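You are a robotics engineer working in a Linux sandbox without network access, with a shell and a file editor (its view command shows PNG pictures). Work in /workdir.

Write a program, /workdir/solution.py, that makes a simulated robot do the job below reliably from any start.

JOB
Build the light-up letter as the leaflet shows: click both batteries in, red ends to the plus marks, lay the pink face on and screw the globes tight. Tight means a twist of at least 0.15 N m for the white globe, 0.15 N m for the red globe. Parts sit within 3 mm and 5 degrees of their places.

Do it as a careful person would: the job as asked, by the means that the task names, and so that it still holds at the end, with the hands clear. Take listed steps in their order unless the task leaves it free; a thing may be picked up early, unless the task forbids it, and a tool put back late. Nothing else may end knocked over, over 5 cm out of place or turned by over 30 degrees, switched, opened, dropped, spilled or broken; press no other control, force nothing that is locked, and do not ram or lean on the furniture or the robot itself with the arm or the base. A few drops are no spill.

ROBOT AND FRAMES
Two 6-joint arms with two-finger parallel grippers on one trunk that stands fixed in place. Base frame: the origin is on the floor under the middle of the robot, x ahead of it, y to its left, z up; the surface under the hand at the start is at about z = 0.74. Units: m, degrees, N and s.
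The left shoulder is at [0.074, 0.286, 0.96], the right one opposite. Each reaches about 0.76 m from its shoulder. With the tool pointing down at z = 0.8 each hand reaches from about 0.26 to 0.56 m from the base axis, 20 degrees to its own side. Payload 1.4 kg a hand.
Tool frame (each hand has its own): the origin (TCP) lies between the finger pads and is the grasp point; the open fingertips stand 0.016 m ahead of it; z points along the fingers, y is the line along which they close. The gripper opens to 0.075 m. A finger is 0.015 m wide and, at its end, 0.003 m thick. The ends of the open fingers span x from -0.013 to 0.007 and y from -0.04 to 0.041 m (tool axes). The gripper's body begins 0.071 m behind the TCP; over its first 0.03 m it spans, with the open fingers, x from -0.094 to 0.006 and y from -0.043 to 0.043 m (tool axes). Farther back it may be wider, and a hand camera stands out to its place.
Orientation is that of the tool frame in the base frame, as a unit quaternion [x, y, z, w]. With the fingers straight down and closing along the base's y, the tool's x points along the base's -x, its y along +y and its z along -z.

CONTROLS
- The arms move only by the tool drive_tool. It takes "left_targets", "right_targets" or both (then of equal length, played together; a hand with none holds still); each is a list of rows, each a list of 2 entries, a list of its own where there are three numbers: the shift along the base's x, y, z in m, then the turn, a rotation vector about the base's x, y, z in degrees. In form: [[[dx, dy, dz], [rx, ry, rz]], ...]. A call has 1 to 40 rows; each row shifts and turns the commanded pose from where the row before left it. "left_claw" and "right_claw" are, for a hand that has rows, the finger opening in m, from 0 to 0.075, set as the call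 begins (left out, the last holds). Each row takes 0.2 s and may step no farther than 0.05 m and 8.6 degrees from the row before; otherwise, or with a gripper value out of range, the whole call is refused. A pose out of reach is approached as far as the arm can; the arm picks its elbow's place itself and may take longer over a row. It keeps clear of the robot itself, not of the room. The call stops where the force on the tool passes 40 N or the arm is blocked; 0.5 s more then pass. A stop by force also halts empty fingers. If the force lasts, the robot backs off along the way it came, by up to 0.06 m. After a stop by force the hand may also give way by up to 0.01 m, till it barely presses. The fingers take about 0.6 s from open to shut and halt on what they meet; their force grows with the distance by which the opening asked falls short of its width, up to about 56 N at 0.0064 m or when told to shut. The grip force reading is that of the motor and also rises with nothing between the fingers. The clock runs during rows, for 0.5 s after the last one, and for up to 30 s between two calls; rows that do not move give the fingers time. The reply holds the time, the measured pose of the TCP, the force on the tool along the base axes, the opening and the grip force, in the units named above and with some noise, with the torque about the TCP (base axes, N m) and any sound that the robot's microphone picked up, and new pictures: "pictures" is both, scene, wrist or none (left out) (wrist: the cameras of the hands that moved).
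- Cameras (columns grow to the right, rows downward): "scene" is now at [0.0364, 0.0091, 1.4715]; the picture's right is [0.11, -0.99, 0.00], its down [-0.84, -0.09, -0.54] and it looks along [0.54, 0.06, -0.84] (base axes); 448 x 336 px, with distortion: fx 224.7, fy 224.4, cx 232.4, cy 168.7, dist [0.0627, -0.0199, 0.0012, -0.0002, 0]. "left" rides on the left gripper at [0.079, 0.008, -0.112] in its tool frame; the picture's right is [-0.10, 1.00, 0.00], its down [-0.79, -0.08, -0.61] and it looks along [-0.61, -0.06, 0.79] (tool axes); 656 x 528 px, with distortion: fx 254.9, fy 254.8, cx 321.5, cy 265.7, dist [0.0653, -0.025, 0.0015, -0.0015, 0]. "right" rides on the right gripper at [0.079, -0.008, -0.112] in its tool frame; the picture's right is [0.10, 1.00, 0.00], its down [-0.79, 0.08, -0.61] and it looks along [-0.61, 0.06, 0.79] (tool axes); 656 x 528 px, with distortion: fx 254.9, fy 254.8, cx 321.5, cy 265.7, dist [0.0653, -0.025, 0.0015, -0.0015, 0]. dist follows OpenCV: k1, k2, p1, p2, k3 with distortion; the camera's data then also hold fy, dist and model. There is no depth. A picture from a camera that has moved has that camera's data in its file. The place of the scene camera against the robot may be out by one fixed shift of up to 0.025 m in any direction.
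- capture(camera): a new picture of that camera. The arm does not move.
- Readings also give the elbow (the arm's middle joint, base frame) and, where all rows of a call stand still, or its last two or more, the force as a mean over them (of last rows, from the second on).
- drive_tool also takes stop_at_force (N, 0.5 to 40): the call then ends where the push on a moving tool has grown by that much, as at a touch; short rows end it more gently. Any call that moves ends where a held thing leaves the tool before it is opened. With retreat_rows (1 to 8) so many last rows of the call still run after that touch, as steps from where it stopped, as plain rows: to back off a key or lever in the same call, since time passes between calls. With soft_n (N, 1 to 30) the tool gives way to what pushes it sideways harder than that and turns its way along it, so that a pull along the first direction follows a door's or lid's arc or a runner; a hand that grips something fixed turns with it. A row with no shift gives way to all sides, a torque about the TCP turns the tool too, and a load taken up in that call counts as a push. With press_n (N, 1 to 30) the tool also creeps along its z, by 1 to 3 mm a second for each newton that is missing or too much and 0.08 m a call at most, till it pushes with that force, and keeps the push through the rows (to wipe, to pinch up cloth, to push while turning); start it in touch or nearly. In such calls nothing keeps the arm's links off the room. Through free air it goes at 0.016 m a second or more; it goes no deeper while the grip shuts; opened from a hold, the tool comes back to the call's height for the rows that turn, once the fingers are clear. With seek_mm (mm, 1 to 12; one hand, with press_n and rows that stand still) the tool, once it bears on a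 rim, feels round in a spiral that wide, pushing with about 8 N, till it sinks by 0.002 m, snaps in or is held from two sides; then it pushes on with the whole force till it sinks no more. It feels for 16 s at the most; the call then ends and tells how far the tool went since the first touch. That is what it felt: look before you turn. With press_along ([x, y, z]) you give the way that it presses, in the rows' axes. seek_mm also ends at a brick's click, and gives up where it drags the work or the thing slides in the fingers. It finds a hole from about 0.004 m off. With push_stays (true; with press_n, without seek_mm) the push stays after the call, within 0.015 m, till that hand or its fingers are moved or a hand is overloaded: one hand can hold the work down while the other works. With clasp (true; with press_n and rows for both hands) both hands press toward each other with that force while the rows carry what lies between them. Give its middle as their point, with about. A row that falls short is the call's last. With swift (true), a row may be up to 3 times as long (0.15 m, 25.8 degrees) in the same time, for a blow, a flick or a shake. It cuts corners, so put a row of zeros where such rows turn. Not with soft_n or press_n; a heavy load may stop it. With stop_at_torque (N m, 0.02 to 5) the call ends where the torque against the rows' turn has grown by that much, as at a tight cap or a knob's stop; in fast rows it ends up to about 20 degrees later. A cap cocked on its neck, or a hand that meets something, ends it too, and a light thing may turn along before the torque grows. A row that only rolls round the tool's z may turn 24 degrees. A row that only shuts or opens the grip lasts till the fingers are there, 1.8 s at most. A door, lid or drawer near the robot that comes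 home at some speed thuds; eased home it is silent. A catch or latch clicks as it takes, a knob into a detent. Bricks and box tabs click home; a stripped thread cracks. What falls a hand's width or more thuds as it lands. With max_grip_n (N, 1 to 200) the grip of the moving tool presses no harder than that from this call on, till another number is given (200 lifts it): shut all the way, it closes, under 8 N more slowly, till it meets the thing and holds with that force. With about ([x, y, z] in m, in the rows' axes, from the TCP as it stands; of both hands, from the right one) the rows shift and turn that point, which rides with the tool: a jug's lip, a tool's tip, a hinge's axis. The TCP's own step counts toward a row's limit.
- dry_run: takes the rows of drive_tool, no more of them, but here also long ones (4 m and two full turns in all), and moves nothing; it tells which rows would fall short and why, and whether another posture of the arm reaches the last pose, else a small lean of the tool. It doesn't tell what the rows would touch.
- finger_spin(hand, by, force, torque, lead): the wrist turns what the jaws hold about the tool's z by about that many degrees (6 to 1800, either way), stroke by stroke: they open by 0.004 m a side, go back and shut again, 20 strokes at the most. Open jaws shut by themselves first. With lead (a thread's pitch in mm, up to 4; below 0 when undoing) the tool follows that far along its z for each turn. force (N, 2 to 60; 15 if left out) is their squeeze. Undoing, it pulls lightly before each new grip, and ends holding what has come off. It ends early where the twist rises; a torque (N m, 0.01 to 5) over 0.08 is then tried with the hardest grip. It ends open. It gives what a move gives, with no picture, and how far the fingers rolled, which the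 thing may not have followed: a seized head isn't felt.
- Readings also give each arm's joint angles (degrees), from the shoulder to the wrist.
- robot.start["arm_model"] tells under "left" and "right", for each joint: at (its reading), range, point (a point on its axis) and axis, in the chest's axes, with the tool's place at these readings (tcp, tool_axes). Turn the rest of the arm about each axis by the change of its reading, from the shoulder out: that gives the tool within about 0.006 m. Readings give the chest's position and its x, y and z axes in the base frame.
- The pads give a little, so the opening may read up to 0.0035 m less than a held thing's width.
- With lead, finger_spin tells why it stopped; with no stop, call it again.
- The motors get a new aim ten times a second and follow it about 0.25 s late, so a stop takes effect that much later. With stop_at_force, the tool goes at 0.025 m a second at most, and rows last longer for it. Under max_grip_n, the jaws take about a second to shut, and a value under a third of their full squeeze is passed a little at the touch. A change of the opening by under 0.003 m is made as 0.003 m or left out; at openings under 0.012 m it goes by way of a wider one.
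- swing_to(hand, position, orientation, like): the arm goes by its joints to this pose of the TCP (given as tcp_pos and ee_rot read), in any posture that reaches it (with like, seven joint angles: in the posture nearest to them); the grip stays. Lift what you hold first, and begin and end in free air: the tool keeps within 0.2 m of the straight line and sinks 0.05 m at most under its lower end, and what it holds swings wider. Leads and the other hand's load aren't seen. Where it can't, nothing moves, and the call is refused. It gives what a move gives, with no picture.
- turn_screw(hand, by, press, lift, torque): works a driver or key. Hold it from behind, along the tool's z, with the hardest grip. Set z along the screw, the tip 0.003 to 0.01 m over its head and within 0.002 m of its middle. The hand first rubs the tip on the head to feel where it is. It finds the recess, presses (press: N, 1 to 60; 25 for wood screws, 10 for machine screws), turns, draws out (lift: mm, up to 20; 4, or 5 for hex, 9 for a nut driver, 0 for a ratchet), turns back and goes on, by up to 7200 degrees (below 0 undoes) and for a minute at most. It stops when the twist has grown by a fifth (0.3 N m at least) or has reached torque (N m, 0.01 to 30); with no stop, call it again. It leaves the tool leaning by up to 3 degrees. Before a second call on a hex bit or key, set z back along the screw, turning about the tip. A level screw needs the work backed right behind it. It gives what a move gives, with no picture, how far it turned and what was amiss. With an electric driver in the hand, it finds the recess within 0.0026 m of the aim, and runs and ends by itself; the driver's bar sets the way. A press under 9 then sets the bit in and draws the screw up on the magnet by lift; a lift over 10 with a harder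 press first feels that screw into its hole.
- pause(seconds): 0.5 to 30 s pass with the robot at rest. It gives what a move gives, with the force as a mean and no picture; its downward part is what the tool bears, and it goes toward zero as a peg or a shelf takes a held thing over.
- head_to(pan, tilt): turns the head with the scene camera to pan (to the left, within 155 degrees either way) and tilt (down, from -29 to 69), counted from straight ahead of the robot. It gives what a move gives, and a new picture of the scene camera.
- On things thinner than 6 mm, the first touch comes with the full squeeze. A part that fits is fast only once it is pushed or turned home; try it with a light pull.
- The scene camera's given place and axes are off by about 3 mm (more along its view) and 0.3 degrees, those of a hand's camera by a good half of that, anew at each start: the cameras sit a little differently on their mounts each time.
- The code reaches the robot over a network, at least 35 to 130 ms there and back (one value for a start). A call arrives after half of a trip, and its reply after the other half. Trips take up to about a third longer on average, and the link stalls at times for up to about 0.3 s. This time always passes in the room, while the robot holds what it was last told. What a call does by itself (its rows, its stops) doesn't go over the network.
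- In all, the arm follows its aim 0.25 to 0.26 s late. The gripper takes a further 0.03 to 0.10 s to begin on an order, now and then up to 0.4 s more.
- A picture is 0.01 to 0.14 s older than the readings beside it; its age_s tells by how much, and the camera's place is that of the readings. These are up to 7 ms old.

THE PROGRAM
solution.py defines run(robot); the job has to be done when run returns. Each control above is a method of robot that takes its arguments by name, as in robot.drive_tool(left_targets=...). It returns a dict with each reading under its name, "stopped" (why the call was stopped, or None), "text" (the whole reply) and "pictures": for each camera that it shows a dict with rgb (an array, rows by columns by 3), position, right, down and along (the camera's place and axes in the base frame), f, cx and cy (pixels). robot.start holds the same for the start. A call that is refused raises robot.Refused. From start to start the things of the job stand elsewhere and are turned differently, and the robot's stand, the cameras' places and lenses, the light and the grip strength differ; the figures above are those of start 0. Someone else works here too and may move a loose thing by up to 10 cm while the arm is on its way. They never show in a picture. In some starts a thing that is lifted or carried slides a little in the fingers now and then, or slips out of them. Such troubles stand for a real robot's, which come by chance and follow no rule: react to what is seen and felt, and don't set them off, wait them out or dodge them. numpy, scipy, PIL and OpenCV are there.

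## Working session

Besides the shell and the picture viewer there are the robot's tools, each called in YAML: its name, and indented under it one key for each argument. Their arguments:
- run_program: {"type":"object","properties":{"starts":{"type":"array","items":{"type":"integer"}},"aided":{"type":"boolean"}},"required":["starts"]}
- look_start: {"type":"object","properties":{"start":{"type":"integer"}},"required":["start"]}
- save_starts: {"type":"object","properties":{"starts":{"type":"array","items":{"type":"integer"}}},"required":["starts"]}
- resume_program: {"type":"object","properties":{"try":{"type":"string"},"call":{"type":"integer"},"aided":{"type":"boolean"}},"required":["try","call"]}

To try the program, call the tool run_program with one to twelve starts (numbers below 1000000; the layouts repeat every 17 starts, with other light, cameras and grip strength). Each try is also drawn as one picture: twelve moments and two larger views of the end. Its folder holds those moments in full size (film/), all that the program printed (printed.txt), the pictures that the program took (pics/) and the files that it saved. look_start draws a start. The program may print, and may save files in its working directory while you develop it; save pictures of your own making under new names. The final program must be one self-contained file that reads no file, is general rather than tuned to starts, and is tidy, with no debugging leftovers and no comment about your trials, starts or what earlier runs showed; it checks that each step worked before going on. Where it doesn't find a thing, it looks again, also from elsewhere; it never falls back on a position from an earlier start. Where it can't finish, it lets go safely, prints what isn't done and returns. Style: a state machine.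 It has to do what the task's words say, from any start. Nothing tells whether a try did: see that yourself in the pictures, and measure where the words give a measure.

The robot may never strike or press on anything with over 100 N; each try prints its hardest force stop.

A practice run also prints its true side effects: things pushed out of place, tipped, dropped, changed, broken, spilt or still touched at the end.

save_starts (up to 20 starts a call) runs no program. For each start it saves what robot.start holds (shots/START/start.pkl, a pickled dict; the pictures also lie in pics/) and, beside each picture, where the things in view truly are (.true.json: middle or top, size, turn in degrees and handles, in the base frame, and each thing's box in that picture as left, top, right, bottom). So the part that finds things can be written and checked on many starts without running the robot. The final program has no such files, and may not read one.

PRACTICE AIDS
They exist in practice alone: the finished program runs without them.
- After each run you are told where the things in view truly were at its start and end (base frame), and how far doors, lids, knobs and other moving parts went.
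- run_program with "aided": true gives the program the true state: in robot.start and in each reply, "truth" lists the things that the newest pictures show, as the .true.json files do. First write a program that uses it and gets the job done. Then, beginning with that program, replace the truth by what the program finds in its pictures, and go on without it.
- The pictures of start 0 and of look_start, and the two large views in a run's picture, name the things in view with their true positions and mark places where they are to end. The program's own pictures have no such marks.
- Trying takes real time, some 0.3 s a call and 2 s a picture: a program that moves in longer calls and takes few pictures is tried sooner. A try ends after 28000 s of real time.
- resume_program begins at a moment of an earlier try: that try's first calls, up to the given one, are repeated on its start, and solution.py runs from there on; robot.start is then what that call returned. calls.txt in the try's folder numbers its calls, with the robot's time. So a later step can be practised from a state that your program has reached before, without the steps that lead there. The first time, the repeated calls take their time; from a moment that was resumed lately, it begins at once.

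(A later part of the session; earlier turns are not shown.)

```bash
cd /workdir; cat src/c_view.py src/d_arm.py
```

```text
# ---------------------------------------------------------------- pictures

class Match:
    """The result of fitting a model to a picture."""

    def __init__(self, pose, information, inliers, sought):
        self.pose, self.information, self.inliers = pose, information, inliers
        self.share = inliers / max(sought, 1)

    def holds(self, inliers, share):
        return self.inliers >= inliers and self.share >= share


class View:
    """A picture, the pose of its camera and a mask of what the hand hides."""

    def __init__(self, picture):
        self.image = np.asarray(picture["rgb"], np.float32)
        axes = np.column_stack([picture["right"], picture["down"], picture["along"]])
        self.pose = pose_of(picture["position"], Rotation.from_matrix(axes).as_matrix())
        self.focal = np.array([picture["f"], picture.get("fy", picture["f"])])
        self.centre = np.array([picture["cx"], picture["cy"]])
        self.lens = np.array(picture.get("dist", np.zeros(5)), float)
        self.hidden = np.zeros(self.image.shape[:2], np.uint8)

    @property
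    def eye(self):
        return self.pose[:3, 3]

    def project(self, points):
        local = (np.asarray(points) - self.eye) @ self.pose[:3, :3]
        depth = np.maximum(local[..., 2], 1e-3)
        x, y = local[..., 0] / depth, local[..., 1] / depth
        r2 = np.minimum(x * x + y * y, 3.0)
        k1, k2, p1, p2, k3 = self.lens
        gain = 1 + r2 * (k1 + r2 * (k2 + r2 * k3))
        flat = np.stack([x * gain + 2 * p1 * x * y + p2 * (r2 + 2 * x * x),
                         y * gain + p1 * (r2 + 2 * y * y) + 2 * p2 * x * y], -1)
        flat[local[..., 2] < 0.01] = 20
        return np.clip(flat, -20, 20) * self.focal + self.centre

    def hide(self, points, margin=4):
        """Masks the convex hull of these points."""
        ahead = (points - self.eye) @ self.pose[:3, 2] > 0.012
        if ahead.sum() >= 3:
            hull = cv2.convexHull(np.round(self.project(points[ahead])).astype(np.int32))
            cv2.fillConvexPoly(self.hidden, hull, 1)
            cv2.polylines(self.hidden, [hull], True, 1, 2 * margin + 1)

    def hide_hand(self, tool, width):
        for side in (-1, 1):
            outline = finger_outline(width, side)
            root = [[-0.09, side * width / 2, -0.07], [0.006, side * width / 2, -0.068]]
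            self.hide(apply(tool, np.vstack([outline, root])))
        body = [[x, y, z] for x in (-0.09, 0.008) for y in (-0.052, 0.052) for z in (-0.066, -0.13)]
        self.hide(apply(tool, body))

    def sample(self, chart, points):
        """A chart's values at these points (rows by columns), and which of them are in sight."""
        pixels = self.project(points).astype(np.float32)
        seen = cv2.remap(self.hidden, pixels, None, cv2.INTER_NEAREST, borderValue=1) == 0
        return cv2.remap(chart, pixels, None, cv2.INTER_LINEAR), seen

    def find_edges(self, points, tangents, colours, reach):
        """Looks across each edge for the nearest strong rise of its colour."""
        pixels = self.project(points)
        along = unit(self.project(points + tangents * 2e-4) - pixels)
        normal = np.c_[along[:, 1], -along[:, 0]]
        steps = np.arange(-reach - 3, reach + 3.01, 0.5)
        track = (pixels[:, None] + normal[:, None] * steps[:, None]).astype(np.float32)
        beside = along[:, None].astype(np.float32)
        profile = sum(cv2.remap(self.image, track + k * beside, None, cv2.INTER_CUBIC,
                                borderMode=cv2.BORDER_REPLICATE) for k in (-1, 0, 1)) / 3
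        change = 2 * gaussian_filter1d(profile, 1.2, axis=1, order=1)
        slope = np.where(colours.any(1)[:, None], (change * colours[:, None]).sum(2), np.linalg.norm(change, axis=2) / 2)
        blocked = cv2.remap(self.hidden, track, None, cv2.INTER_NEAREST, borderValue=1) > 0
        peak = np.zeros_like(blocked)
        peak[:, 6:-6] = (slope[:, 6:-6] >= slope[:, 5:-7]) & (slope[:, 6:-6] > slope[:, 7:-5])
        score = slope * np.exp(-0.5 * (steps / reach) ** 2) * (peak & ~blocked)
        rows, best = np.arange(len(points)), np.clip(score.argmax(1), 1, len(steps) - 2)
        before, top, after = (slope[rows, best + k] for k in (-1, 0, 1))
        offset = steps[best] + 0.25 * (before - after) / np.minimum(before - 2 * top + after, -1e-6)
        seen = ~blocked[:, len(steps) // 2]
        return pixels + normal * offset[:, None], normal, seen & (score[rows, best] > 3), seen

    def fit(self, model, pose, prior, reach, blur=1.2, bloom=0.01):
        """Slides a rigid model onto the picture's edges, from coarse to fine.

        model(pose) gives the edges in its own frame; prior is the information
        on the first pose.  In pixels, blur is the error allowed for in each
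        edge, and bloom how far a soft picture may push all of them in or out.
        """
        first, prior, swell = pose, block_diag(prior, bloom ** -2), 0.0
        for span in [r for r in (24, 16, 10, 6, 4) if r <= reach] + [3, 2]:
            edges = model(pose)
            if len(edges) == 0:
                return Match(first, prior[:6, :6], 0, 0)
            hits, normal, found, seen = self.find_edges(
                apply(pose, edges[:, :3]), edges[:, 3:6] @ pose[:3, :3].T, edges[:, 6:], span)
            local, hits, normal = edges[found, :3], hits[found], normal[found]
            for scale in np.maximum(span * np.array([0.5, 0.3, 0.2, 0.15, 0.12]), 0.5):
                points = apply(pose, local)
                pixels = self.project(points)
                miss = ((pixels - hits) * normal).sum(1) + swell
                push = np.stack([((self.project(points + 1e-5 * axis) - pixels) * normal).sum(1)
                                 for axis in np.eye(3)], 1) / 1e-5
                slope = np.c_[push, np.cross(points - pose[:3, 3], push), np.full(len(push), span < 5)]
                weight = 1 / (1 + (miss / scale) ** 2) / blur ** 2
                information = slope.T @ (slope * weight[:, None]) + prior
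                step = np.linalg.solve(information, slope.T @ (weight * miss) + prior @ np.r_[gap(first, pose), swell])
                pose, swell = moved(pose, -step[:6]), swell - step[6]
        return Match(pose, information[:6, :6], int((np.abs(miss) < 1).sum()), int(seen.sum()))


# ---------------------------------------------------------------- arms

JOINTS = [0, 1, 3, 4, 5, 6]                                   # the third reading is a dummy
FRICTION = np.array([0.28, 0.52, 0.52, 0.50, 0.20, 0.30]) * DEG    # a moving joint's lag
PLAY = np.array([0.12, 0.06, 0.06, 0.12, 0.20, 0.20]) * DEG
STIFFNESS = np.array([80.0, 80.0, 80.0, 10.0, 10.0, 10.0])         # N m for each radian of lag
LINK_MASSES = np.array([0, 1.0, 1.0, 0.4, 0.3, 0.8])
GIVE = np.array([0, 0.08, 0.08, 0.28, 0.30, 0.05]) * DEG      # of the gears, for each N m


class Arm:
    """Kinematics of one arm, and a Kalman filter for what its readings miss.

    The state is the kit's place and heading, the joints' zero errors, their
    give under gravity and their play of the moment.
    """

    def __init__(self, start, side):
        model, chest = start["arm_model"][side], np.array(start["chest position"])
        self.side = side
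        self.zero = np.array(model["at"])[JOINTS] * DEG
        self.limits = np.array(model["range"], float)[JOINTS] * DEG
        self.limits[2, 0] = 20 * DEG                          # short of a straight elbow
        self.pivots = np.array(model["point"])[JOINTS] + chest
        self.axes = unit(np.array(model["axis"], float)[JOINTS])
        axes = Rotation.from_matrix(np.transpose(model["tool_axes"])).as_matrix()
        self.rest = pose_of(model["tcp"] + chest, axes)
        self.state = np.r_[np.zeros(10), GIVE, np.zeros(6)]
        self.covariance = np.diag(np.r_[0.03, 0.03, 0.004, 3 * DEG, np.array([1, 1, 1, 2, 2, 3]) * DEG,
                                        0.6 * GIVE + 1e-6, PLAY] ** 2)
        self.joints = self.zero
        self.read(start)
        self.aim = self.chain(self.joints)[0]                 # the pose last commanded
        self.bias = np.zeros(6)                               # what a command has to make up for
        self.push = 0                                         # the downward force last commanded
        self.mount = inverse(self.chain(self.joints)[0]) @ View(start["pictures"][side]).pose
        self.load = None

    def chain(self, joints):
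        """The tool's pose in the base frame, its Jacobian and the joints' places."""
        turn, shift, pivots, axes = np.eye(3), np.zeros(3), [], []
        for pivot, axis, angle in zip(self.pivots, self.axes, joints - self.zero):
            pivots.append(turn @ pivot + shift)
            axes.append(turn @ axis)
            step = rot(axes[-1] * angle)
            turn, shift = step @ turn, step @ (shift - pivots[-1]) + pivots[-1]
        pose, pivots, axes = pose_of(shift, turn) @ self.rest, np.array(pivots), np.array(axes)
        return pose, np.vstack([np.cross(axes, pose[:3, 3] - pivots).T, axes.T]), pivots

    def read(self, reply):
        """Takes in a reply; the finer reading of the TCP sharpens the joints' readings."""
        joints = np.array(reply[self.side + "_joint angles"])[JOINTS] * DEG
        pose, jacobian, _ = self.chain(joints)
        slope = jacobian[:3] / 1e-4
        miss = (reply[self.side + "_tcp_pos"] - pose[:3, 3]) / 1e-4
        joints = joints + np.linalg.solve(slope.T @ slope + np.eye(6) / 5e-4 ** 2, slope.T @ miss)
        keep = np.r_[np.ones(16), np.exp(-np.abs(joints - self.joints) / (4 * DEG))]
        self.state = self.state * keep
        self.covariance = self.covariance * np.outer(keep, keep)
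        self.covariance[16:, 16:] += np.diag((1 - keep[16:] ** 2) * PLAY ** 2)
        self.joints, self.width = joints, reply[self.side + "_width"]
        self.grip = reply[self.side + "_gripper_force"]
        self.force = np.array(reply.get(self.side + "_mean force", reply[self.side + "_wrist_force"]))
        self.moment = np.array(reply[self.side + "_moment"])

    def weight(self, joints):
        """The torque of gravity on each joint."""
        pose, jacobian, pivots = self.chain(joints)
        middles = (pivots + np.vstack([pivots[1:], pose[:3, 3]])) / 2
        mass = np.cumsum(LINK_MASSES[::-1])[::-1]
        moment = np.cumsum((LINK_MASSES[:, None] * middles)[::-1], 0)[::-1] - mass[:, None] * pivots
        return (np.cross(moment, -9.81 * UP) * jacobian[3:].T).sum(1)

    def error(self, joints):
        return self.state[4:10] + self.state[10:16] * self.weight(joints) + self.state[16:]

    @property
    def kit(self):
        return pose_of(self.state[:3], rot(UP * self.state[3]))

    def tool(self, joints=None):
        """Where the tool truly is, in the kit frame."""
        joints = self.joints if joints is None else joints
        return inverse(self.kit) @ self.chain(joints + self.error(joints))[0]

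    def solve(self, target, seed=None, margin=1.5 * DEG):
        """The readings at which the tool truly has this pose, or None if out of reach."""
        goal, scale = self.kit @ target, np.array([1, 1, 1, 0.3, 0.3, 0.3])
        if seed is None:
            azimuth = heading_of(goal[:2, 3] - self.pivots[0, :2])
            roll = np.clip(wrap(azimuth - bearing_of(goal)), *self.limits[5])
            seed = [azimuth, 40 * DEG, 80 * DEG, 60 * DEG - lean_of(goal), 90 * DEG, roll]
        joints, last = np.array(seed), np.inf
        for _ in range(30):
            pose, jacobian, _ = self.chain(joints)
            miss, slope = gap(pose, goal) * scale, jacobian * scale[:, None]
            if np.linalg.norm(miss) < 2e-5:
                joints = joints - self.error(joints)
                inside = np.minimum(joints - self.limits[:, 0], self.limits[:, 1] - joints)
                return joints if inside.min() > margin and self.clears_trunk(goal) else None
            if np.linalg.norm(miss) > 0.97 * last:
                return None
            last = np.linalg.norm(miss)
            step = np.linalg.solve(slope.T @ slope + 1e-5 * np.eye(6), slope.T @ miss)
            joints = joints + step * min(1, 0.4 / np.abs(step).max())
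            joints = np.clip(joints, self.limits[:, 0], self.limits[:, 1])
        return None

    def clears_trunk(self, goal):
        eye = apply(goal, self.mount[:3, 3])
        return (goal[0, 3] > 0.235 or goal[2, 3] > 0.9) and (eye[0] > 0.2 or eye[2] > 0.88)

    def outward(self, place):
        """The bearing from the shoulder to a place in the kit frame."""
        return heading_of(place[:2] - apply(inverse(self.kit), self.pivots[0])[:2])

    def bearing_down(self, joints, force):
        """The command under which the tool, held at these joints, presses straight down."""
        return joints - force * self.chain(joints)[1][2] / STIFFNESS

    def camera_slope(self):
        """How the camera's pose in the kit frame depends on the state."""
        pose, jacobian, _ = self.chain(self.joints + self.error(self.joints))
        eye, back = apply(pose, self.mount[:3, 3]), self.kit[:3, :3].T
        shift = jacobian[:3] + np.cross(jacobian[3:].T, eye - pose[:3, 3]).T
        by_joint = np.vstack([back @ shift, back @ jacobian[3:]])
        by_kit = np.zeros((6, 4))
        by_kit[:3, :3] = -back
        by_kit[:, 3] = -np.r_[np.cross(UP, apply(inverse(self.kit), eye)), UP]
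        return np.c_[by_kit, by_joint, by_joint * self.weight(self.joints), by_joint]

    def camera_doubt(self):
        slope = self.camera_slope()
        return slope @ self.covariance @ slope.T + np.diag([2e-4] * 3 + [5e-4] * 3) ** 2

    def learn(self, camera, information):
        """Takes in the camera pose that a fit reached from this arm's own estimate."""
        slope, doubt = self.camera_slope(), self.camera_doubt()
        gain = self.covariance @ slope.T @ np.linalg.inv(doubt)
        for _ in range(2):
            self.state = self.state + gain @ gap(self.tool() @ self.mount, camera)
        self.covariance = self.covariance - gain @ (doubt - np.linalg.inv(information)) @ gain.T
```

```bash
cd /workdir; cat src/e_search.py src/f_rig.py
```

```text
# ---------------------------------------------------------------- searching

TABLE_HEIGHT = 0.74
AREA = (np.array([0.03, 0.0]), np.array([0.20, 0.48]))        # where loose parts are sought


def ramp(values, low, high):
    return np.clip((values - low) / (high - low), 0, 1)


def colour_charts(image):
    """How much each pixel looks like the board, or is white, red, blue or pink."""
    red, green, blue = np.moveaxis(cv2.GaussianBlur(image, (0, 0), 0.7) + 6, 2, 0)
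    lit = ramp(np.maximum(red, blue), 30, 55)
    warmth = (red - blue) / (red + blue)
    return {"board": lit * ramp(warmth, 0.20, 0.30) * ramp(green / red, 0.50, 0.60) * ramp(green / blue, 1.1, 1.3),
            "white": ramp(blue, 50, 80) * ramp(warmth, 0.32, 0.22) * ramp(red / green, 0.85, 0.92)
            * ramp(green / blue, 0.92, 0.98),
            "red": lit * ramp(green / red, 0.55, 0.42) * ramp(blue / red, 0.60, 0.48),
            "blue": lit * ramp(blue / red, 1.25, 1.6),
            "pink": lit * ramp(blue / green, 0.93, 1.05) * ramp(red / green, 1.03, 1.10)}


def box(x0, x1, y0, y1):
    return np.array([[x0, y0], [x1, y0], [x1, y1], [x0, y1]])


def lattice(area, height, cell, border=0):
    ticks = [m + cell * np.arange(-int(s / cell) - border, int(s / cell) + border + 1) for m, s in zip(*area)]
    return np.stack(np.meshgrid(*ticks, [height], indexing="ij"), -1)[:, :, 0]


def seek(view, stencils, height, area, cell, headings):
    """Lays the picture flat at a height and slides stencils over it.

    stencils gives for each colour a list of outlines with signed weights.  The
    result is the score and the best heading for each place, and the places.
    """
    size = max(np.linalg.norm(outline[:, :2], axis=1).max() for layers in stencils.values() for outline, _ in layers)
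    radius = int(size / cell) + 1
    grid, charts, scores = lattice(area, height, cell, radius), colour_charts(view.image), 0
    for colour, layers in stencils.items():
        values, seen = view.sample(charts[colour], grid)
        flat, turned = ((2 * values - 1) * seen).astype(np.float32), []
        for angle in headings:
            stencil = np.zeros((2 * radius + 1, 2 * radius + 1), np.float32)
            for outline, weight in layers:
                corners = (outline[:, :2] @ rot(UP * angle)[:2, :2].T) / cell + radius
                cv2.fillPoly(stencil, [np.round(corners[:, ::-1] * 8).astype(np.int32)], weight, shift=3)
            for part in (stencil > 0, stencil < 0):
                stencil[part] /= 2 * np.abs(stencil[part]).sum()
            turned.append(cv2.matchTemplate(flat, stencil, cv2.TM_CCORR))
        scores = scores + np.array(turned) / len(stencils)
    return scores.max(0), np.asarray(headings)[scores.argmax(0)], grid[radius:-radius, radius:-radius]


def best_poses(result, least, count=1, apart=0.02):
    """The highest peaks of a search, as level poses."""
    scores, headings, places = result
    scores, found = scores.copy(), []
    while len(found) < count and scores.max() > least:
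        peak = np.unravel_index(scores.argmax(), scores.shape)
        found.append(pose_of(places[peak], rot(UP * headings[peak])))
        scores[np.linalg.norm(places - places[peak], axis=2) < apart] = -1
    return found


def seek_kit(view, height, area, headings):
    """The brown board with the shell on it."""
    near, far, half = BOARD
    lift = (view.eye[2] - height) / (view.eye[2] - height - RIM / 2)
    shell = letter(0)[:, :2] * lift + (1 - lift) * (view.eye[:2] - area[0])
    layers = [(box(near - 0.03, far + 0.015, -half - 0.03, half + 0.03), -1), (box(near, far, -half, half), 1),
              (letter(0, -0.03), 4), (shell, -4)]
    return seek(view, {"board": layers}, height, area, 0.005, headings)


def seek_face(view):
    layers = [(letter(0, -0.02), -1), (letter(0), 1)]
    return seek(view, {"pink": layers}, 1.5 * FACE_THICK, AREA, 0.004, np.arange(0, 360, 4) * DEG)


def seek_cells(view):
    around = (box(-0.032, 0.032, -0.013, 0.013), -1)
    stencils = {"blue": [around, (box(CELL_FOOT, CELL_BAND, -0.006, 0.006), 1)],
                "red": [around, (box(CELL_BAND, CELL_HEAD, -0.006, 0.006), 1)]}
    return seek(view, stencils, 0.010, AREA, 0.002, np.arange(0, 360, 10) * DEG)


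def seek_globes(view, colour):
    """Round patches of a colour that have the size of a globe standing there."""
    places, chart = lattice(AREA, GLOBE_HEIGHT, 0.003), colour_charts(view.image)[colour]
    toward = unit(view.eye - places)
    across = unit(np.cross([0.01, 0.02, 1], toward))
    upward, means = np.cross(toward, across), []
    for radii in ((0.35, 0.8), (1.3,)):
        samples = [view.sample(chart, places + GLOBE_RADIUS * r * (np.cos(a) * across + np.sin(a) * upward))
                   for r in radii for a in np.arange(0, 360, 30) * DEG]
        values, seen = np.array(samples).swapaxes(0, 1)
        means.append(np.where(seen.mean(0) > 0.55, (values * seen).sum(0) / (seen.sum(0) + 1e-6), np.nan))
    return np.nan_to_num(means[0] - means[1]), np.zeros(places.shape[:2]), places


def seek_parts(view, kind):
    """Rough poses of what looks like a part of this kind."""
    if kind == "face":
        return best_poses(seek_face(view), 0.4)
    if kind == "cell":
        return best_poses(seek_cells(view), 0.45, 3)
    return best_poses(seek_globes(view, kind), 0.5, 5, 0.03)


def plus_end(view, holder):
    """Which end of an empty holder bears the red plus mark: 1, -1, or 0 if that is unclear."""
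    red, green, _ = np.moveaxis(view.image + 6, 2, 0)
    redness = []
    for end in (1, -1):
        patch = lattice((holder + [end * PLUS_OFFSET, 0], (0.005, 0.005)), BED, 0.0005)
        values, seen = view.sample((red - green) / (red + green), patch)
        if seen.mean() < 0.9:
            return 0
        redness.append(np.percentile(values, 80))
    return int(np.sign(redness[0] - redness[1])) if abs(redness[0] - redness[1]) > 0.12 else 0


# ---------------------------------------------------------------- moving

ROW_TURN = 8.5 * DEG


class Setback(Exception):
    """A step did not work out."""


class Rig:
    """The robot, driven in joint space through its Cartesian rows."""

    def __init__(self, robot):
        self.robot, self.reply = robot, robot.start
        self.arms = {side: Arm(robot.start, side) for side in ("left", "right")}
        self.sounds = ""

    def take(self, reply):
        self.reply = reply
        self.sounds += "".join(text for text in reply["text"].splitlines() if text.startswith("heard"))
        for arm in self.arms.values():
            arm.read(reply)
        return reply

    def play(self, arm, track=(), width=None, **options):
        """Commands these joint angles, one to a row.  Gives the reason of a stop, if any."""
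        rows = []
        for joints in track:
            goal = arm.chain(joints)[0]
            way = gap(arm.aim, goal)
            for left in range(int(max(np.linalg.norm(way[:3]) / 0.045, np.linalg.norm(way[3:]) / ROW_TURN)), -1, -1):
                step = gap(arm.aim, goal) / (left + 1)
                shift, turn = np.round(step[:3], 4), np.round(step[3:] / DEG, 2)    # as the robot rounds them
                rows.append([shift.tolist(), turn.tolist()])
                arm.aim = moved(arm.aim, np.r_[shift, turn * DEG])
        rows = rows or [[[0, 0, 0], [0, 0, 0]]]
        if width is not None:
            options[arm.side + "_claw"] = float(width)
        for begin in range(0, len(rows), 40):
            options[arm.side + "_targets"] = rows[begin:begin + 40]
            reply = self.take(self.robot.drive_tool(**options))
            if reply["stopped"] or "out of reach" in reply["text"]:
                arm.aim = arm.chain(arm.joints)[0]
                return reply["stopped"] or "out of reach"
        return None

    @staticmethod
    def track(arm, targets, pace=0.03):
        """The joint angles along straight lines from where the arm is through these poses."""
        joints, pose, track = arm.joints, arm.tool(), []
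        for target in targets:
            step = gap(pose, target)
            count = int(max(np.linalg.norm(step[:3]) / pace, np.linalg.norm(step[3:]) / (8.2 * DEG))) + 1
            for k in range(1, count + 1):
                solved = arm.solve(moved(pose, step * k / count), joints)
                if solved is not None:
                    joints = solved
                    track.append(joints)
                elif k == count:
                    raise Setback("a pose is out of reach")
            pose = target
        return track

    @staticmethod
    def solve_all(arm, poses):
        """The joint angles for each of a row of poses that lie close together."""
        track = [arm.joints]
        for pose in poses:
            track.append(arm.solve(pose, track[-1]))
            if track[-1] is None:
                raise Setback("a pose is out of reach")
        return track[1:]

    def drive(self, arm, track, width=None, **options):
        arm.push = 0
        stop = self.play(arm, [joints + arm.bias for joints in track], width, **options)
        if stop:
            raise Setback("the arm was stopped: " + str(stop))

    def move(self, arm, *targets, width=None, pace=0.03):
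        self.drive(arm, self.track(arm, targets, pace), width)

    def work_fingers(self, arm, width, force=200):
        self.play(arm, width=width, max_grip_n=force)

    @staticmethod
    def wiggle(joints, size=1.0, count=8):
        """A dying swing of every joint, which leaves it in the middle of its friction."""
        sway = FRICTION * np.array([2.6, 1.9, -1.9, 1.9, 3.0, 3.0]) * size
        return [joints + sway * (-1) ** k * (1 - k / count) for k in range(count + 1)]

    def settle(self, arm, *targets, within=0.001, tries=5, pace=0.02):
        """Moves through free air to a pose, and closely as seen from above."""
        track = self.track(arm, targets, pace)
        goal = track[-1]
        for attempt in range(tries):
            self.drive(arm, track + self.wiggle(goal, (-1) ** attempt))
            arm.bias = arm.bias + np.clip(goal - arm.joints, -4 * DEG, 4 * DEG) * max(0.5 - 0.1 * attempt, 0.3)
            miss = gap(arm.tool(), targets[-1])[:3] * [1, 1, 0.4]
            if np.linalg.norm(miss) < within:
                break
            track = []

    @staticmethod
    def lead(arm, track):
        """A short track, with those joints that have far to go led against their friction."""
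        way = np.clip((track[-1] - arm.joints) / (2 * FRICTION), -1, 1)
        return [joints + 0.6 * way * FRICTION for joints in track]

    def stroke(self, arm, *targets, pace=0.005):
        """A short straight move from a settled pose."""
        self.drive(arm, self.lead(arm, self.track(arm, targets, pace)))

    def press(self, arm, *steps):
        """Goes through (pose, force) steps, bearing down harder or less as it goes."""
        pose, force, poses, forces = arm.tool(), arm.push, [], []
        for target, push in steps:
            step = gap(pose, target)
            count = int(max(np.linalg.norm(step[:3]) / 0.004, np.linalg.norm(step[3:]) / (5 * DEG),
                            abs(push - force) / 2.5)) + 1
            for share in np.arange(1, count + 1) / count:
                poses.append(moved(pose, step * share))
                forces.append(force + (push - force) * share)
            pose, force = target, push
        self.drive(arm, list(map(arm.bearing_down, self.solve_all(arm, poses), forces)))
        arm.push = force

    def relax(self, arm):
        """Takes the load off whatever the tool is bearing on."""
        self.drive(arm, [arm.joints] * 2)
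```

```bash
cd /workdir; cat src/g_bench.py src/h_plan.py
```

```text
# ---------------------------------------------------------------- the bench

KINDS = ("cell", "face", "white", "red")                      # in the leaflet's order
SIGHT = 0.42                                                  # a hand camera tells parts this far off

# How far a part may be from where it is thought to be (mm, degrees), and the edges that prove it.
LYING = {"cell": ((5, 5, 2), (0.1, 4, 8), 22), "face": ((5, 5, 4), (1.5, 1.5, 4), 60),
         "white": ((5, 5, 0.6), 0.1, 22), "red": ((5, 5, 0.6), 0.1, 22)}
HELD = {"cell": ((3, 0.3, 2), (0.3, 8, 0.3), 22), "face": (3, (2, 5, 2), 60),
        "white": ((1, 0.3, 1), 0.1, 15), "red": ((1, 0.3, 1), 0.1, 15)}


def seats_of(kind):
    if kind in POST_COLOURS:
        return [post for post, colour in enumerate(POST_COLOURS) if colour == kind]
    return list(range(len(HOLDERS) if kind == "cell" else 1))


class Relief:
    """A height map of the kit in millimetre cells, to tell what hides what."""

    CORNER = np.array([-0.25, -0.55])

    def __init__(self):
        self.heights = np.full((600, 1100), -BOARD_THICK, np.float32)

    def fill(self, outline, height):
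        cells = np.round((np.asarray(outline)[:, 1::-1] - self.CORNER[::-1]) * 8000).astype(np.int32)
        cv2.fillPoly(self.heights, [cells], float(height), shift=3)

    def disc(self, middle, radius, height):
        self.fill(arc([middle[0], middle[1], 0], radius, 0, 360, 20), height)

    def at(self, points):
        cells = np.round((points[..., :2] - self.CORNER) * 1000).astype(int)
        return self.heights[np.clip(cells[..., 0], 0, 599), np.clip(cells[..., 1], 0, 1099)]

    def shows(self, points, eye):
        rays = points[:, None] + unit(eye - points)[:, None] * np.arange(0.004, 0.11, 0.0012)[:, None]
        return ~(self.at(rays) > rays[..., 2] + 0.0004).any(1)


class Part:
    """A loose thing: its kind, its pose in the kit frame, and its seat once it is built in."""

    def __init__(self, kind, pose):
        self.kind, self.pose, self.seat = kind, pose, None
        self.in_hand = None                                   # its pose in the tool frame
        self.turned, self.tight = 0.0, False                  # of a globe on its post

    def hulls(self):
        """Convex pieces that cover it, in its own frame."""
        if self.kind == "face":
            ring = letter(0)[:, :3]
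            stem, near = ring[:, 1] < 0, ring[:, 0] < 0.001
            pieces = (stem & ~near, stem & near, ~stem & near, ~stem & (ring[:, 0] > -0.005))
            return [np.vstack([ring[piece], ring[piece] + UP * FACE_THICK]) for piece in pieces]
        if self.kind == "cell":
            axes = ((0, 1, 0), (0, 0, 1))
            return [np.vstack([arc([x, 0, 0], CELL_RADIUS, 0, 360, 10, axes)[:, :3] for x in (CELL_FOOT, CELL_HEAD)])]
        rings = [arc(UP * np.sin(a) * GLOBE_RADIUS, np.cos(a) * GLOBE_RADIUS, 0, 360, 14)[:, :3]
                 for a in np.arange(-75, 76, 25) * DEG]
        return [np.vstack(rings + [arc(-UP * GLOBE_HEIGHT, 0.008, 0, 360, 8)[:, :3]])]

    def edges(self, eye):
        if self.kind == "face":
            return face_edges(eye)
        if self.kind == "cell":
            return cell_edges(eye)
        return globe_edges(eye, RED if self.kind == "red" else ANY)


class Bench(Rig):
    """The robot together with what it knows of the kit."""

    def __init__(self, robot):
        super().__init__(robot)
        self.parts, self.plus_ends = [], [0, 0]
        self.arm = None                                       # the arm at work

    def loose(self, kind):
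        return [part for part in self.parts if part.kind == kind and part.seat is None and part.in_hand is None]

    def seated(self, kind):
        return [part for part in self.parts if part.kind == kind and part.seat is not None]

    def slack_globes(self):
        return [globe for globe in self.seated("white") + self.seated("red") if not globe.tight]

    def due(self):
        """The kind of part that the leaflet asks for next."""
        return next((kind for kind in KINDS if self.free_seats(kind)), None)

    def relief(self, without=None):
        relief = Relief()
        relief.fill(box(BOARD[0], BOARD[1], -BOARD[2], BOARD[2]), 0)
        relief.fill(letter(0), RIM)
        relief.fill(letter(0, WALL), 0.003)
        for post in POSTS:
            relief.disc(post, 0.008, RIM)
        lying = [part for part in self.parts if part is not without and part.in_hand is None]
        for part in lying:
            if part.kind == "face":
                relief.fill(apply(part.pose, letter(0)[:, :3]), part.pose[2, 3] + FACE_THICK)
        for post in POSTS:
            relief.disc(post, THREAD_RADIUS, THREAD_TOP)
            relief.disc(post, 0.0025, POST_TOP)
        for part in lying:
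            if part.kind == "cell":
                outline = np.c_[box(CELL_FOOT, CELL_HEAD, -CELL_RADIUS, CELL_RADIUS), np.zeros(4)]
                relief.fill(apply(part.pose, outline), part.pose[2, 3] + 0.8 * CELL_RADIUS)
            elif part.kind != "face":
                for radius, height in ((1.0, 0.2), (0.85, 0.7), (0.55, 1.0)):
                    relief.disc(part.pose[:2, 3], radius * GLOBE_RADIUS, part.pose[2, 3] + height * GLOBE_RADIUS)
        return relief

    def fixed_edges(self, eye, relief):
        """The edges in sight of the board and of the letter as it now stands."""
        parts = [board_edges(eye), foot_edges(eye)]
        if self.seated("face"):
            lid = self.seated("face")[0].pose
            edges = face_edges(apply(inverse(lid), eye), holes=False)
            parts.append(np.c_[apply(lid, edges[:, :3]), edges[:, 3:]])
        else:
            full = [part.seat for part in self.seated("cell")]
            empty = [(HOLDERS[k], self.plus_ends[k]) for k in range(2) if k not in full]
            parts.append(open_shell_edges(eye, empty))
        edges = np.vstack(parts)
        return edges[relief.shows(edges[:, :3], eye)]

    def picture(self, arm):
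        """The hand camera's view from where the arm stands, placed by the arm's readings."""
        for _ in range(3):
            before = arm.joints
            self.play(arm, pictures="wrist")
            if np.abs(arm.joints - before).max() < 1.0 * DEG:
                break
        view = View(self.reply["pictures"][arm.side])
        view.pose = arm.tool() @ arm.mount
        view.hide_hand(arm.tool(), arm.width)
        return view

    def calibrate_mount(self, arm):
        """Finds how the camera truly sits on the hand, from the outline of the fingers."""
        view = View(self.robot.start["pictures"][arm.side])
        view.pose, anchor = arm.mount, pose_of(arm.mount[:3, 3])
        edges = finger_edges(arm.width) - np.r_[view.eye, np.zeros(6)]
        match = view.fit(lambda pose: edges, anchor, spread(3, 0.12), 10, 0.5)
        if match.holds(45, 0.65):
            arm.mount = anchor @ inverse(match.pose) @ arm.mount
        return match.holds(45, 0.65)

    def register(self, view, doubt):
        """Fits the camera's pose to the kit's fixed edges."""
        anchor, relief = pose_of(view.eye), self.relief()

        def model(pose):
            eye = apply(anchor @ inverse(pose), view.eye)
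            return self.fixed_edges(eye, relief) - np.r_[view.eye, np.zeros(6)]

        sigma = np.sqrt(np.diag(doubt))
        pixels = view.focal[0] * (sigma[:3].max() / view.eye[2] + sigma[3:].max())
        match = view.fit(model, anchor, np.linalg.inv(doubt), max(6, 2.5 * pixels), 1.5)
        match.pose = anchor @ inverse(match.pose) @ view.pose
        return match

    def register_anew(self, arm, view):
        """Allows that the kit has shifted, and seeks it in the picture."""
        state, covariance = arm.state, arm.covariance
        arm.covariance = covariance + np.diag(np.r_[0.02, 0.02, 0.002, 3 * DEG, np.full(6, DEG), np.zeros(12)] ** 2)
        found = best_poses(seek_kit(view, 0, (np.zeros(2), (0.12, 0.12)), np.arange(-30, 31, 3) * DEG), 0.1, 2)
        for shift in [np.eye(4)] + found:
            kit = pose_of(state[:3], rot(UP * state[3])) @ shift
            arm.state = np.r_[kit[:3, 3], heading(kit), state[4:]]
            view.pose = arm.tool() @ arm.mount
            match = self.register(view, arm.camera_doubt())
            if match.holds(100, 0.7):
                return True, match
        arm.state, arm.covariance = state, covariance
        return False, None

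    def look(self, arm):
        """Takes a picture and corrects the arm's idea of where it is."""
        view = self.picture(arm)
        hand = view.hidden.copy()
        if arm.load:
            for hull in arm.load.hulls():
                view.hide(apply(arm.tool() @ arm.load.in_hand, hull), 5)
        match = self.register(view, arm.camera_doubt())
        view.placed = match.holds(20, 0.6)
        if not view.placed and not arm.load:
            view.placed, match = self.register_anew(arm, view)
        if view.placed:
            arm.learn(match.pose, match.information)
        view.pose = arm.tool() @ arm.mount
        view.hidden = hand
        return view

    def fit_part(self, view, part, pose, prior, reach=10):
        relief = self.relief(without=part)

        def model(pose):
            edges = part.edges(apply(inverse(pose), view.eye))
            return edges[relief.shows(apply(pose, edges[:, :3]), view.eye)]

        return view.fit(model, pose, prior, reach, 0.7, 0.6)

    def refit(self, view, part):
        """Sharpens the pose of a loose part.  Tells whether it is seen there."""
        shift, turn, inliers = LYING[part.kind]
        prior = spread(np.minimum(shift, 1.5) if part in self.parts else shift, turn, part.pose)
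        match = self.fit_part(view, part, part.pose, prior)
        if match.holds(inliers, 0.55):
            part.pose = match.pose
            if part.kind in POST_COLOURS:
                part.pose[2, 3] = GLOBE_HEIGHT
        return match.holds(inliers, 0.55)

    def refit_held(self, view, arm):
        """Finds how the part now sits in the fingers.  Tells whether it is seen there."""
        part, tool = arm.load, arm.tool()
        shift, turn, inliers = HELD[part.kind]
        match = self.fit_part(view, part, tool @ part.in_hand, spread(shift, turn, tool), 16)
        if match.holds(inliers, 0.5):
            part.in_hand = inverse(tool) @ match.pose
        return match.holds(inliers, 0.5)

    def globe_height(self, view, globe):
        """How high the middle of a globe stands on its post, or None if it is not seen there."""
        match = self.fit_part(view, globe, globe.pose, spread((0.5, 0.5, 5), 0.1))
        return match.pose[2, 3] if match.holds(22, 0.55) else None

    def in_sight(self, view, part, share):
        points = apply(part.pose, np.vstack(part.hulls()))
        seen = view.sample(view.hidden, points[None])[1][0] & self.relief(without=part).shows(points, view.eye)
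        return seen.mean() > share and np.linalg.norm(view.eye - part.pose[:3, 3]) < SIGHT

    def scan(self, view):
        """Brings the list of loose parts up to date with what a view shows."""
        if not self.seated("face"):
            self.plus_ends = [known or plus_end(view, holder) for known, holder in zip(self.plus_ends, HOLDERS)]
        hand = view.hidden.copy()
        for part in self.parts:
            if part.seat is not None or part.in_hand is not None:
                pose = part.pose if part.in_hand is None else self.arm.tool() @ part.in_hand
                for hull in part.hulls():
                    view.hide(apply(pose, hull), 3)
        for kind in KINDS:
            for part in self.loose(kind):
                if self.in_sight(view, part, 0.85) and not self.refit(view, part):
                    self.parts.remove(part)
            for pose in seek_parts(view, kind) if self.free_seats(kind) else []:
                self.consider(view, Part(kind, pose))
        view.hidden = hand

    def consider(self, view, part):
        """Lists a newly sighted part, if it bears a closer look."""
        if part.kind == "face":
            part.pose = raised(part.pose, -FACE_THICK / 2)
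        if part.kind == "white" and self.relief().at(part.pose[:3, 3]) > 0.001:
            return
        apart = {"cell": 0.013, "face": np.inf}.get(part.kind, 0.025)
        if any(np.linalg.norm(gap(other.pose, part.pose)[:2]) < apart for other in self.loose(part.kind)):
            return
        if self.in_sight(view, part, 0.7) and self.refit(view, part):
            self.parts.append(part)

    def free_seats(self, kind):
        taken = [part.seat for part in self.seated(kind)]
        return [seat for seat in seats_of(kind) if seat not in taken]


# ---------------------------------------------------------------- planning

LEANS = np.array([0, 10, 20, 30, 38, 45]) * DEG
OPENINGS = {"cell": 0.034, "face": 0.075, "white": 0.055, "red": 0.055}      # to take a part
PARTINGS = {"cell": 0.024, "face": 0.068, "white": 0.046, "red": 0.046}      # to let go of it
WIDTHS = {"cell": 0.0135, "face": 0.0535, "white": 0.0325, "red": 0.0325}    # as read when held
HOVERS = {"cell": 0.012, "face": 0.012, "white": 0.030, "red": 0.030}        # fingers clear of it
# Grips on the face whose closing line passes near its centre of mass: cost, place, bearing.
FACE_GRIPS = ((0, (0.030, -0.052), 0), (1, (0.016, -0.052), 0), (2, (-0.0415, 0.0313), 53))
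GLOBE_IN_HAND = np.array([0, 0, 0.003])
CELL_SEAT, GLOBE_START, GLOBE_SEAT = 0.0148, 0.0625, 0.0560                  # heights of their middles
CELL_TILT = 10 * DEG                                                         # a battery goes in blue end first
BACKDROP = BOARD[1] + 0.03                                                   # the leaflet leans back from here


def hand_shape(arm, width):
    """Points on the fingers, the gripper's body and the camera, each with the room it needs below."""
    points = []
    for side in (-1, 1):
        corners = finger_outline(width, side)
        rim = np.vstack([line(a, b, 6, 0)[:, :3] for a, b in zip(corners, corners[1:])])
        points += [np.c_[rim + [0, side * y, 0], np.zeros(len(rim))] for y in (0, 0.004)]
    body = lattice(((-0.044, 0), (0.051, 0.046)), -0.071, 0.01).reshape(-1, 3)
    camera = [apply(arm.mount, lattice(((0, 0), (0.022, 0.022)), z, 0.0105).reshape(-1, 3)) for z in (0.004, -0.022)]
    bulk = np.vstack([body] + camera)
    return np.vstack(points + [np.c_[bulk, np.full(len(bulk), 0.008)]])


def has_room(relief, shape, tool):
    points = apply(tool, shape[:, :3])
    return (points @ [1, 0, -0.2]).max() < BACKDROP and (points[:, 2] - shape[:, 3] > relief.at(points)).all()


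def pinch(point, bearing, lean, depth=0.0045):
    """The tool pose whose pads are centred on a point and reach this far below it."""
    ahead, _, height = (FINGER @ tool_axes(0, lean).T).T
    tip = height.argmin()
    level = height[tip] + depth
    middle = (np.interp(level, height[tip::-1], ahead[tip::-1]) + np.interp(level, height[tip:], ahead[tip:])) / 2
    return pose_of(point - rot(UP * bearing) @ [middle, 0, level], tool_axes(bearing, lean))


def clasp(middle, bearing, lean):
    """The tool pose that holds a globe."""
    axes = tool_axes(bearing, lean)
    return pose_of(middle - axes @ GLOBE_IN_HAND, axes)


def grips(arm, part):
    """Tool poses that take a part where it lies, each with a cost, the best first."""
    middle, outward, options = part.pose[:3, 3], arm.outward(part.pose[:3, 3]), []
    for lean in LEANS:
        if part.kind == "cell":
            options += [(0, pinch(middle, heading(part.pose) + flip, lean)) for flip in (0, np.pi)]
        elif part.kind == "face":
            for cost, place, way in FACE_GRIPS:
                point = apply(part.pose, [*place, FACE_THICK / 2])
                depth = np.clip(point[2] - 0.0015, 0.002, 0.005)
                options += [(cost, pinch(point, heading(part.pose) + way * DEG + flip, lean, depth)) for flip in (0, np.pi)]
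        else:
            options += [(0, clasp(middle, outward + turn * DEG, lean)) for turn in (0, -25, 25, -55, 55, -90, 90)]
    costs = [cost + abs(lean_of(tool) / DEG - 12) / 10 + abs(wrap(bearing_of(tool) - outward)) for cost, tool in options]
    return sorted(zip(costs, (tool for _, tool in options)), key=lambda option: option[0])


def strain(arm, tool, rise):
    """The cost of the arm's posture at a pose; infinite if it cannot come down to it."""
    joints = arm.solve(tool, margin=5 * DEG)
    if joints is None or arm.solve(raised(tool, rise), joints, 4 * DEG) is None:
        return np.inf
    return max(0, 50 - joints[2] / DEG) / 12 + abs(joints[5]) / 2


def sweep(arm, tool, middle, relief, most=110 * DEG):
    """The least and the greatest bearing to which the tool can be spun about a post."""
    shape, outward, ends = hand_shape(arm, PARTINGS["white"]), arm.outward(middle), []
    for way in (-1, 1):
        joints, end = None, None
        for bearing in outward + way * np.arange(0, most, 6 * DEG):
            pose = spun(tool, middle, bearing - bearing_of(tool))
            joints = arm.solve(pose, joints, 6 * DEG)
            if joints is None or not has_room(relief, shape, pose):
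                break
            end = bearing
        ends.append(end)
    return (outward, outward) if None in ends else tuple(ends)


class Plan:
    """How one arm is to take a part and where it is to put it."""

    def __init__(self, cost, arm, part, grip, opening, goal, seat):
        self.cost, self.arm, self.part, self.opening, self.goal, self.seat = cost, arm, part, opening, goal, seat
        self.grip = inverse(part.pose) @ grip                 # the tool's pose in the part's frame


class Planner(Bench):
    """Chooses arms, grips and places."""

    def seat_pose(self, kind, seat):
        if kind == "face":
            return pose_of(UP * RIM)
        if kind == "cell":
            return pose_of(np.r_[HOLDERS[seat], CELL_SEAT], rot(UP * np.arccos(self.plus_ends[seat])))
        return pose_of(np.r_[POSTS[seat], GLOBE_START])

    def feasible_grips(self, arm, part):
        relief, options = self.relief(without=part), []
        wide, narrow = (hand_shape(arm, widths[part.kind]) for widths in (OPENINGS, PARTINGS))
        for cost, tool in grips(arm, part):
            if has_room(relief, wide, tool):
                options.append((cost + strain(arm, tool, 0.04), tool, OPENINGS[part.kind]))
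            elif has_room(relief, narrow, tool):
                options.append((cost + strain(arm, tool, 0.04) + 2, tool, PARTINGS[part.kind]))
        return sorted((option for option in options if option[0] < np.inf), key=lambda option: option[0])

    def placing(self, arm, part, grip, goal, relief):
        """The cost of putting a part held like this at a goal, and the goal with its heading settled."""
        tool = goal @ inverse(part.pose) @ grip
        if part.kind in POST_COLOURS:
            low, high = sweep(arm, tool, goal[:3, 3], relief, 45 * DEG)
            if high - low < 20 * DEG:
                return np.inf, goal
            goal = spun(goal, goal[:3, 3], (low + 3 * high) / 4 - bearing_of(tool))
            tool = goal @ inverse(part.pose) @ grip
        tools = [tool]
        if part.kind == "cell":
            tools.append(goal @ pose_of(UP * 0.008, rot([0, -CELL_TILT, 0])) @ inverse(goal) @ tool)
        shape = hand_shape(arm, PARTINGS[part.kind])
        return max(strain(arm, tool, 0.04) if has_room(relief, shape, tool) else np.inf for tool in tools), goal

    def best_plan(self, part, options, goal, seat=None):
        best, relief = Plan(np.inf, None, part, part.pose, 0, goal, seat), self.relief(without=part)
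        for arm, feasible in options.items():
            for cost, grip, opening in feasible:
                if cost < best.cost:
                    more, settled = self.placing(arm, part, grip, goal, relief)
                    if cost + more < best.cost:
                        best = Plan(cost + more, arm, part, grip, opening, settled, seat)
        return best

    def next_plan(self, kind):
        """Shares the loose parts of a kind out among its free seats and gives the first move."""
        parts, seats = self.loose(kind), self.free_seats(kind)
        options = [{arm: self.feasible_grips(arm, part) for arm in self.arms.values()} for part in parts]
        plans = [[self.best_plan(part, feasible, self.seat_pose(kind, seat), seat)
                  for part, feasible in zip(parts, options)] for seat in seats]
        pairs = zip(*linear_sum_assignment([[min(plan.cost, 100) for plan in row] for row in plans]))
        for seat, part in pairs:
            if plans[seat][part].arm:
                return plans[seat][part]
        raise Setback("no way was found to bring a part to its place")

    def screwing(self, globe):
        """The arm, the lean and the range of bearings that turn a globe best."""
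        middle, relief, options = globe.pose[:3, 3], self.relief(without=globe), []
        for arm in self.arms.values():
            for lean in LEANS:
                low, high = sweep(arm, clasp(middle, 0, lean), middle, relief, 92 * DEG)
                merit = high - low - 1.5 * lean + 0.6 * (arm is self.arm)
                options += [(merit, arm, lean, low, high)] * int(high - low > 20 * DEG)
        if not options:
            raise Setback("a globe cannot be reached")
        return max(options, key=lambda option: option[0])[1:]
```

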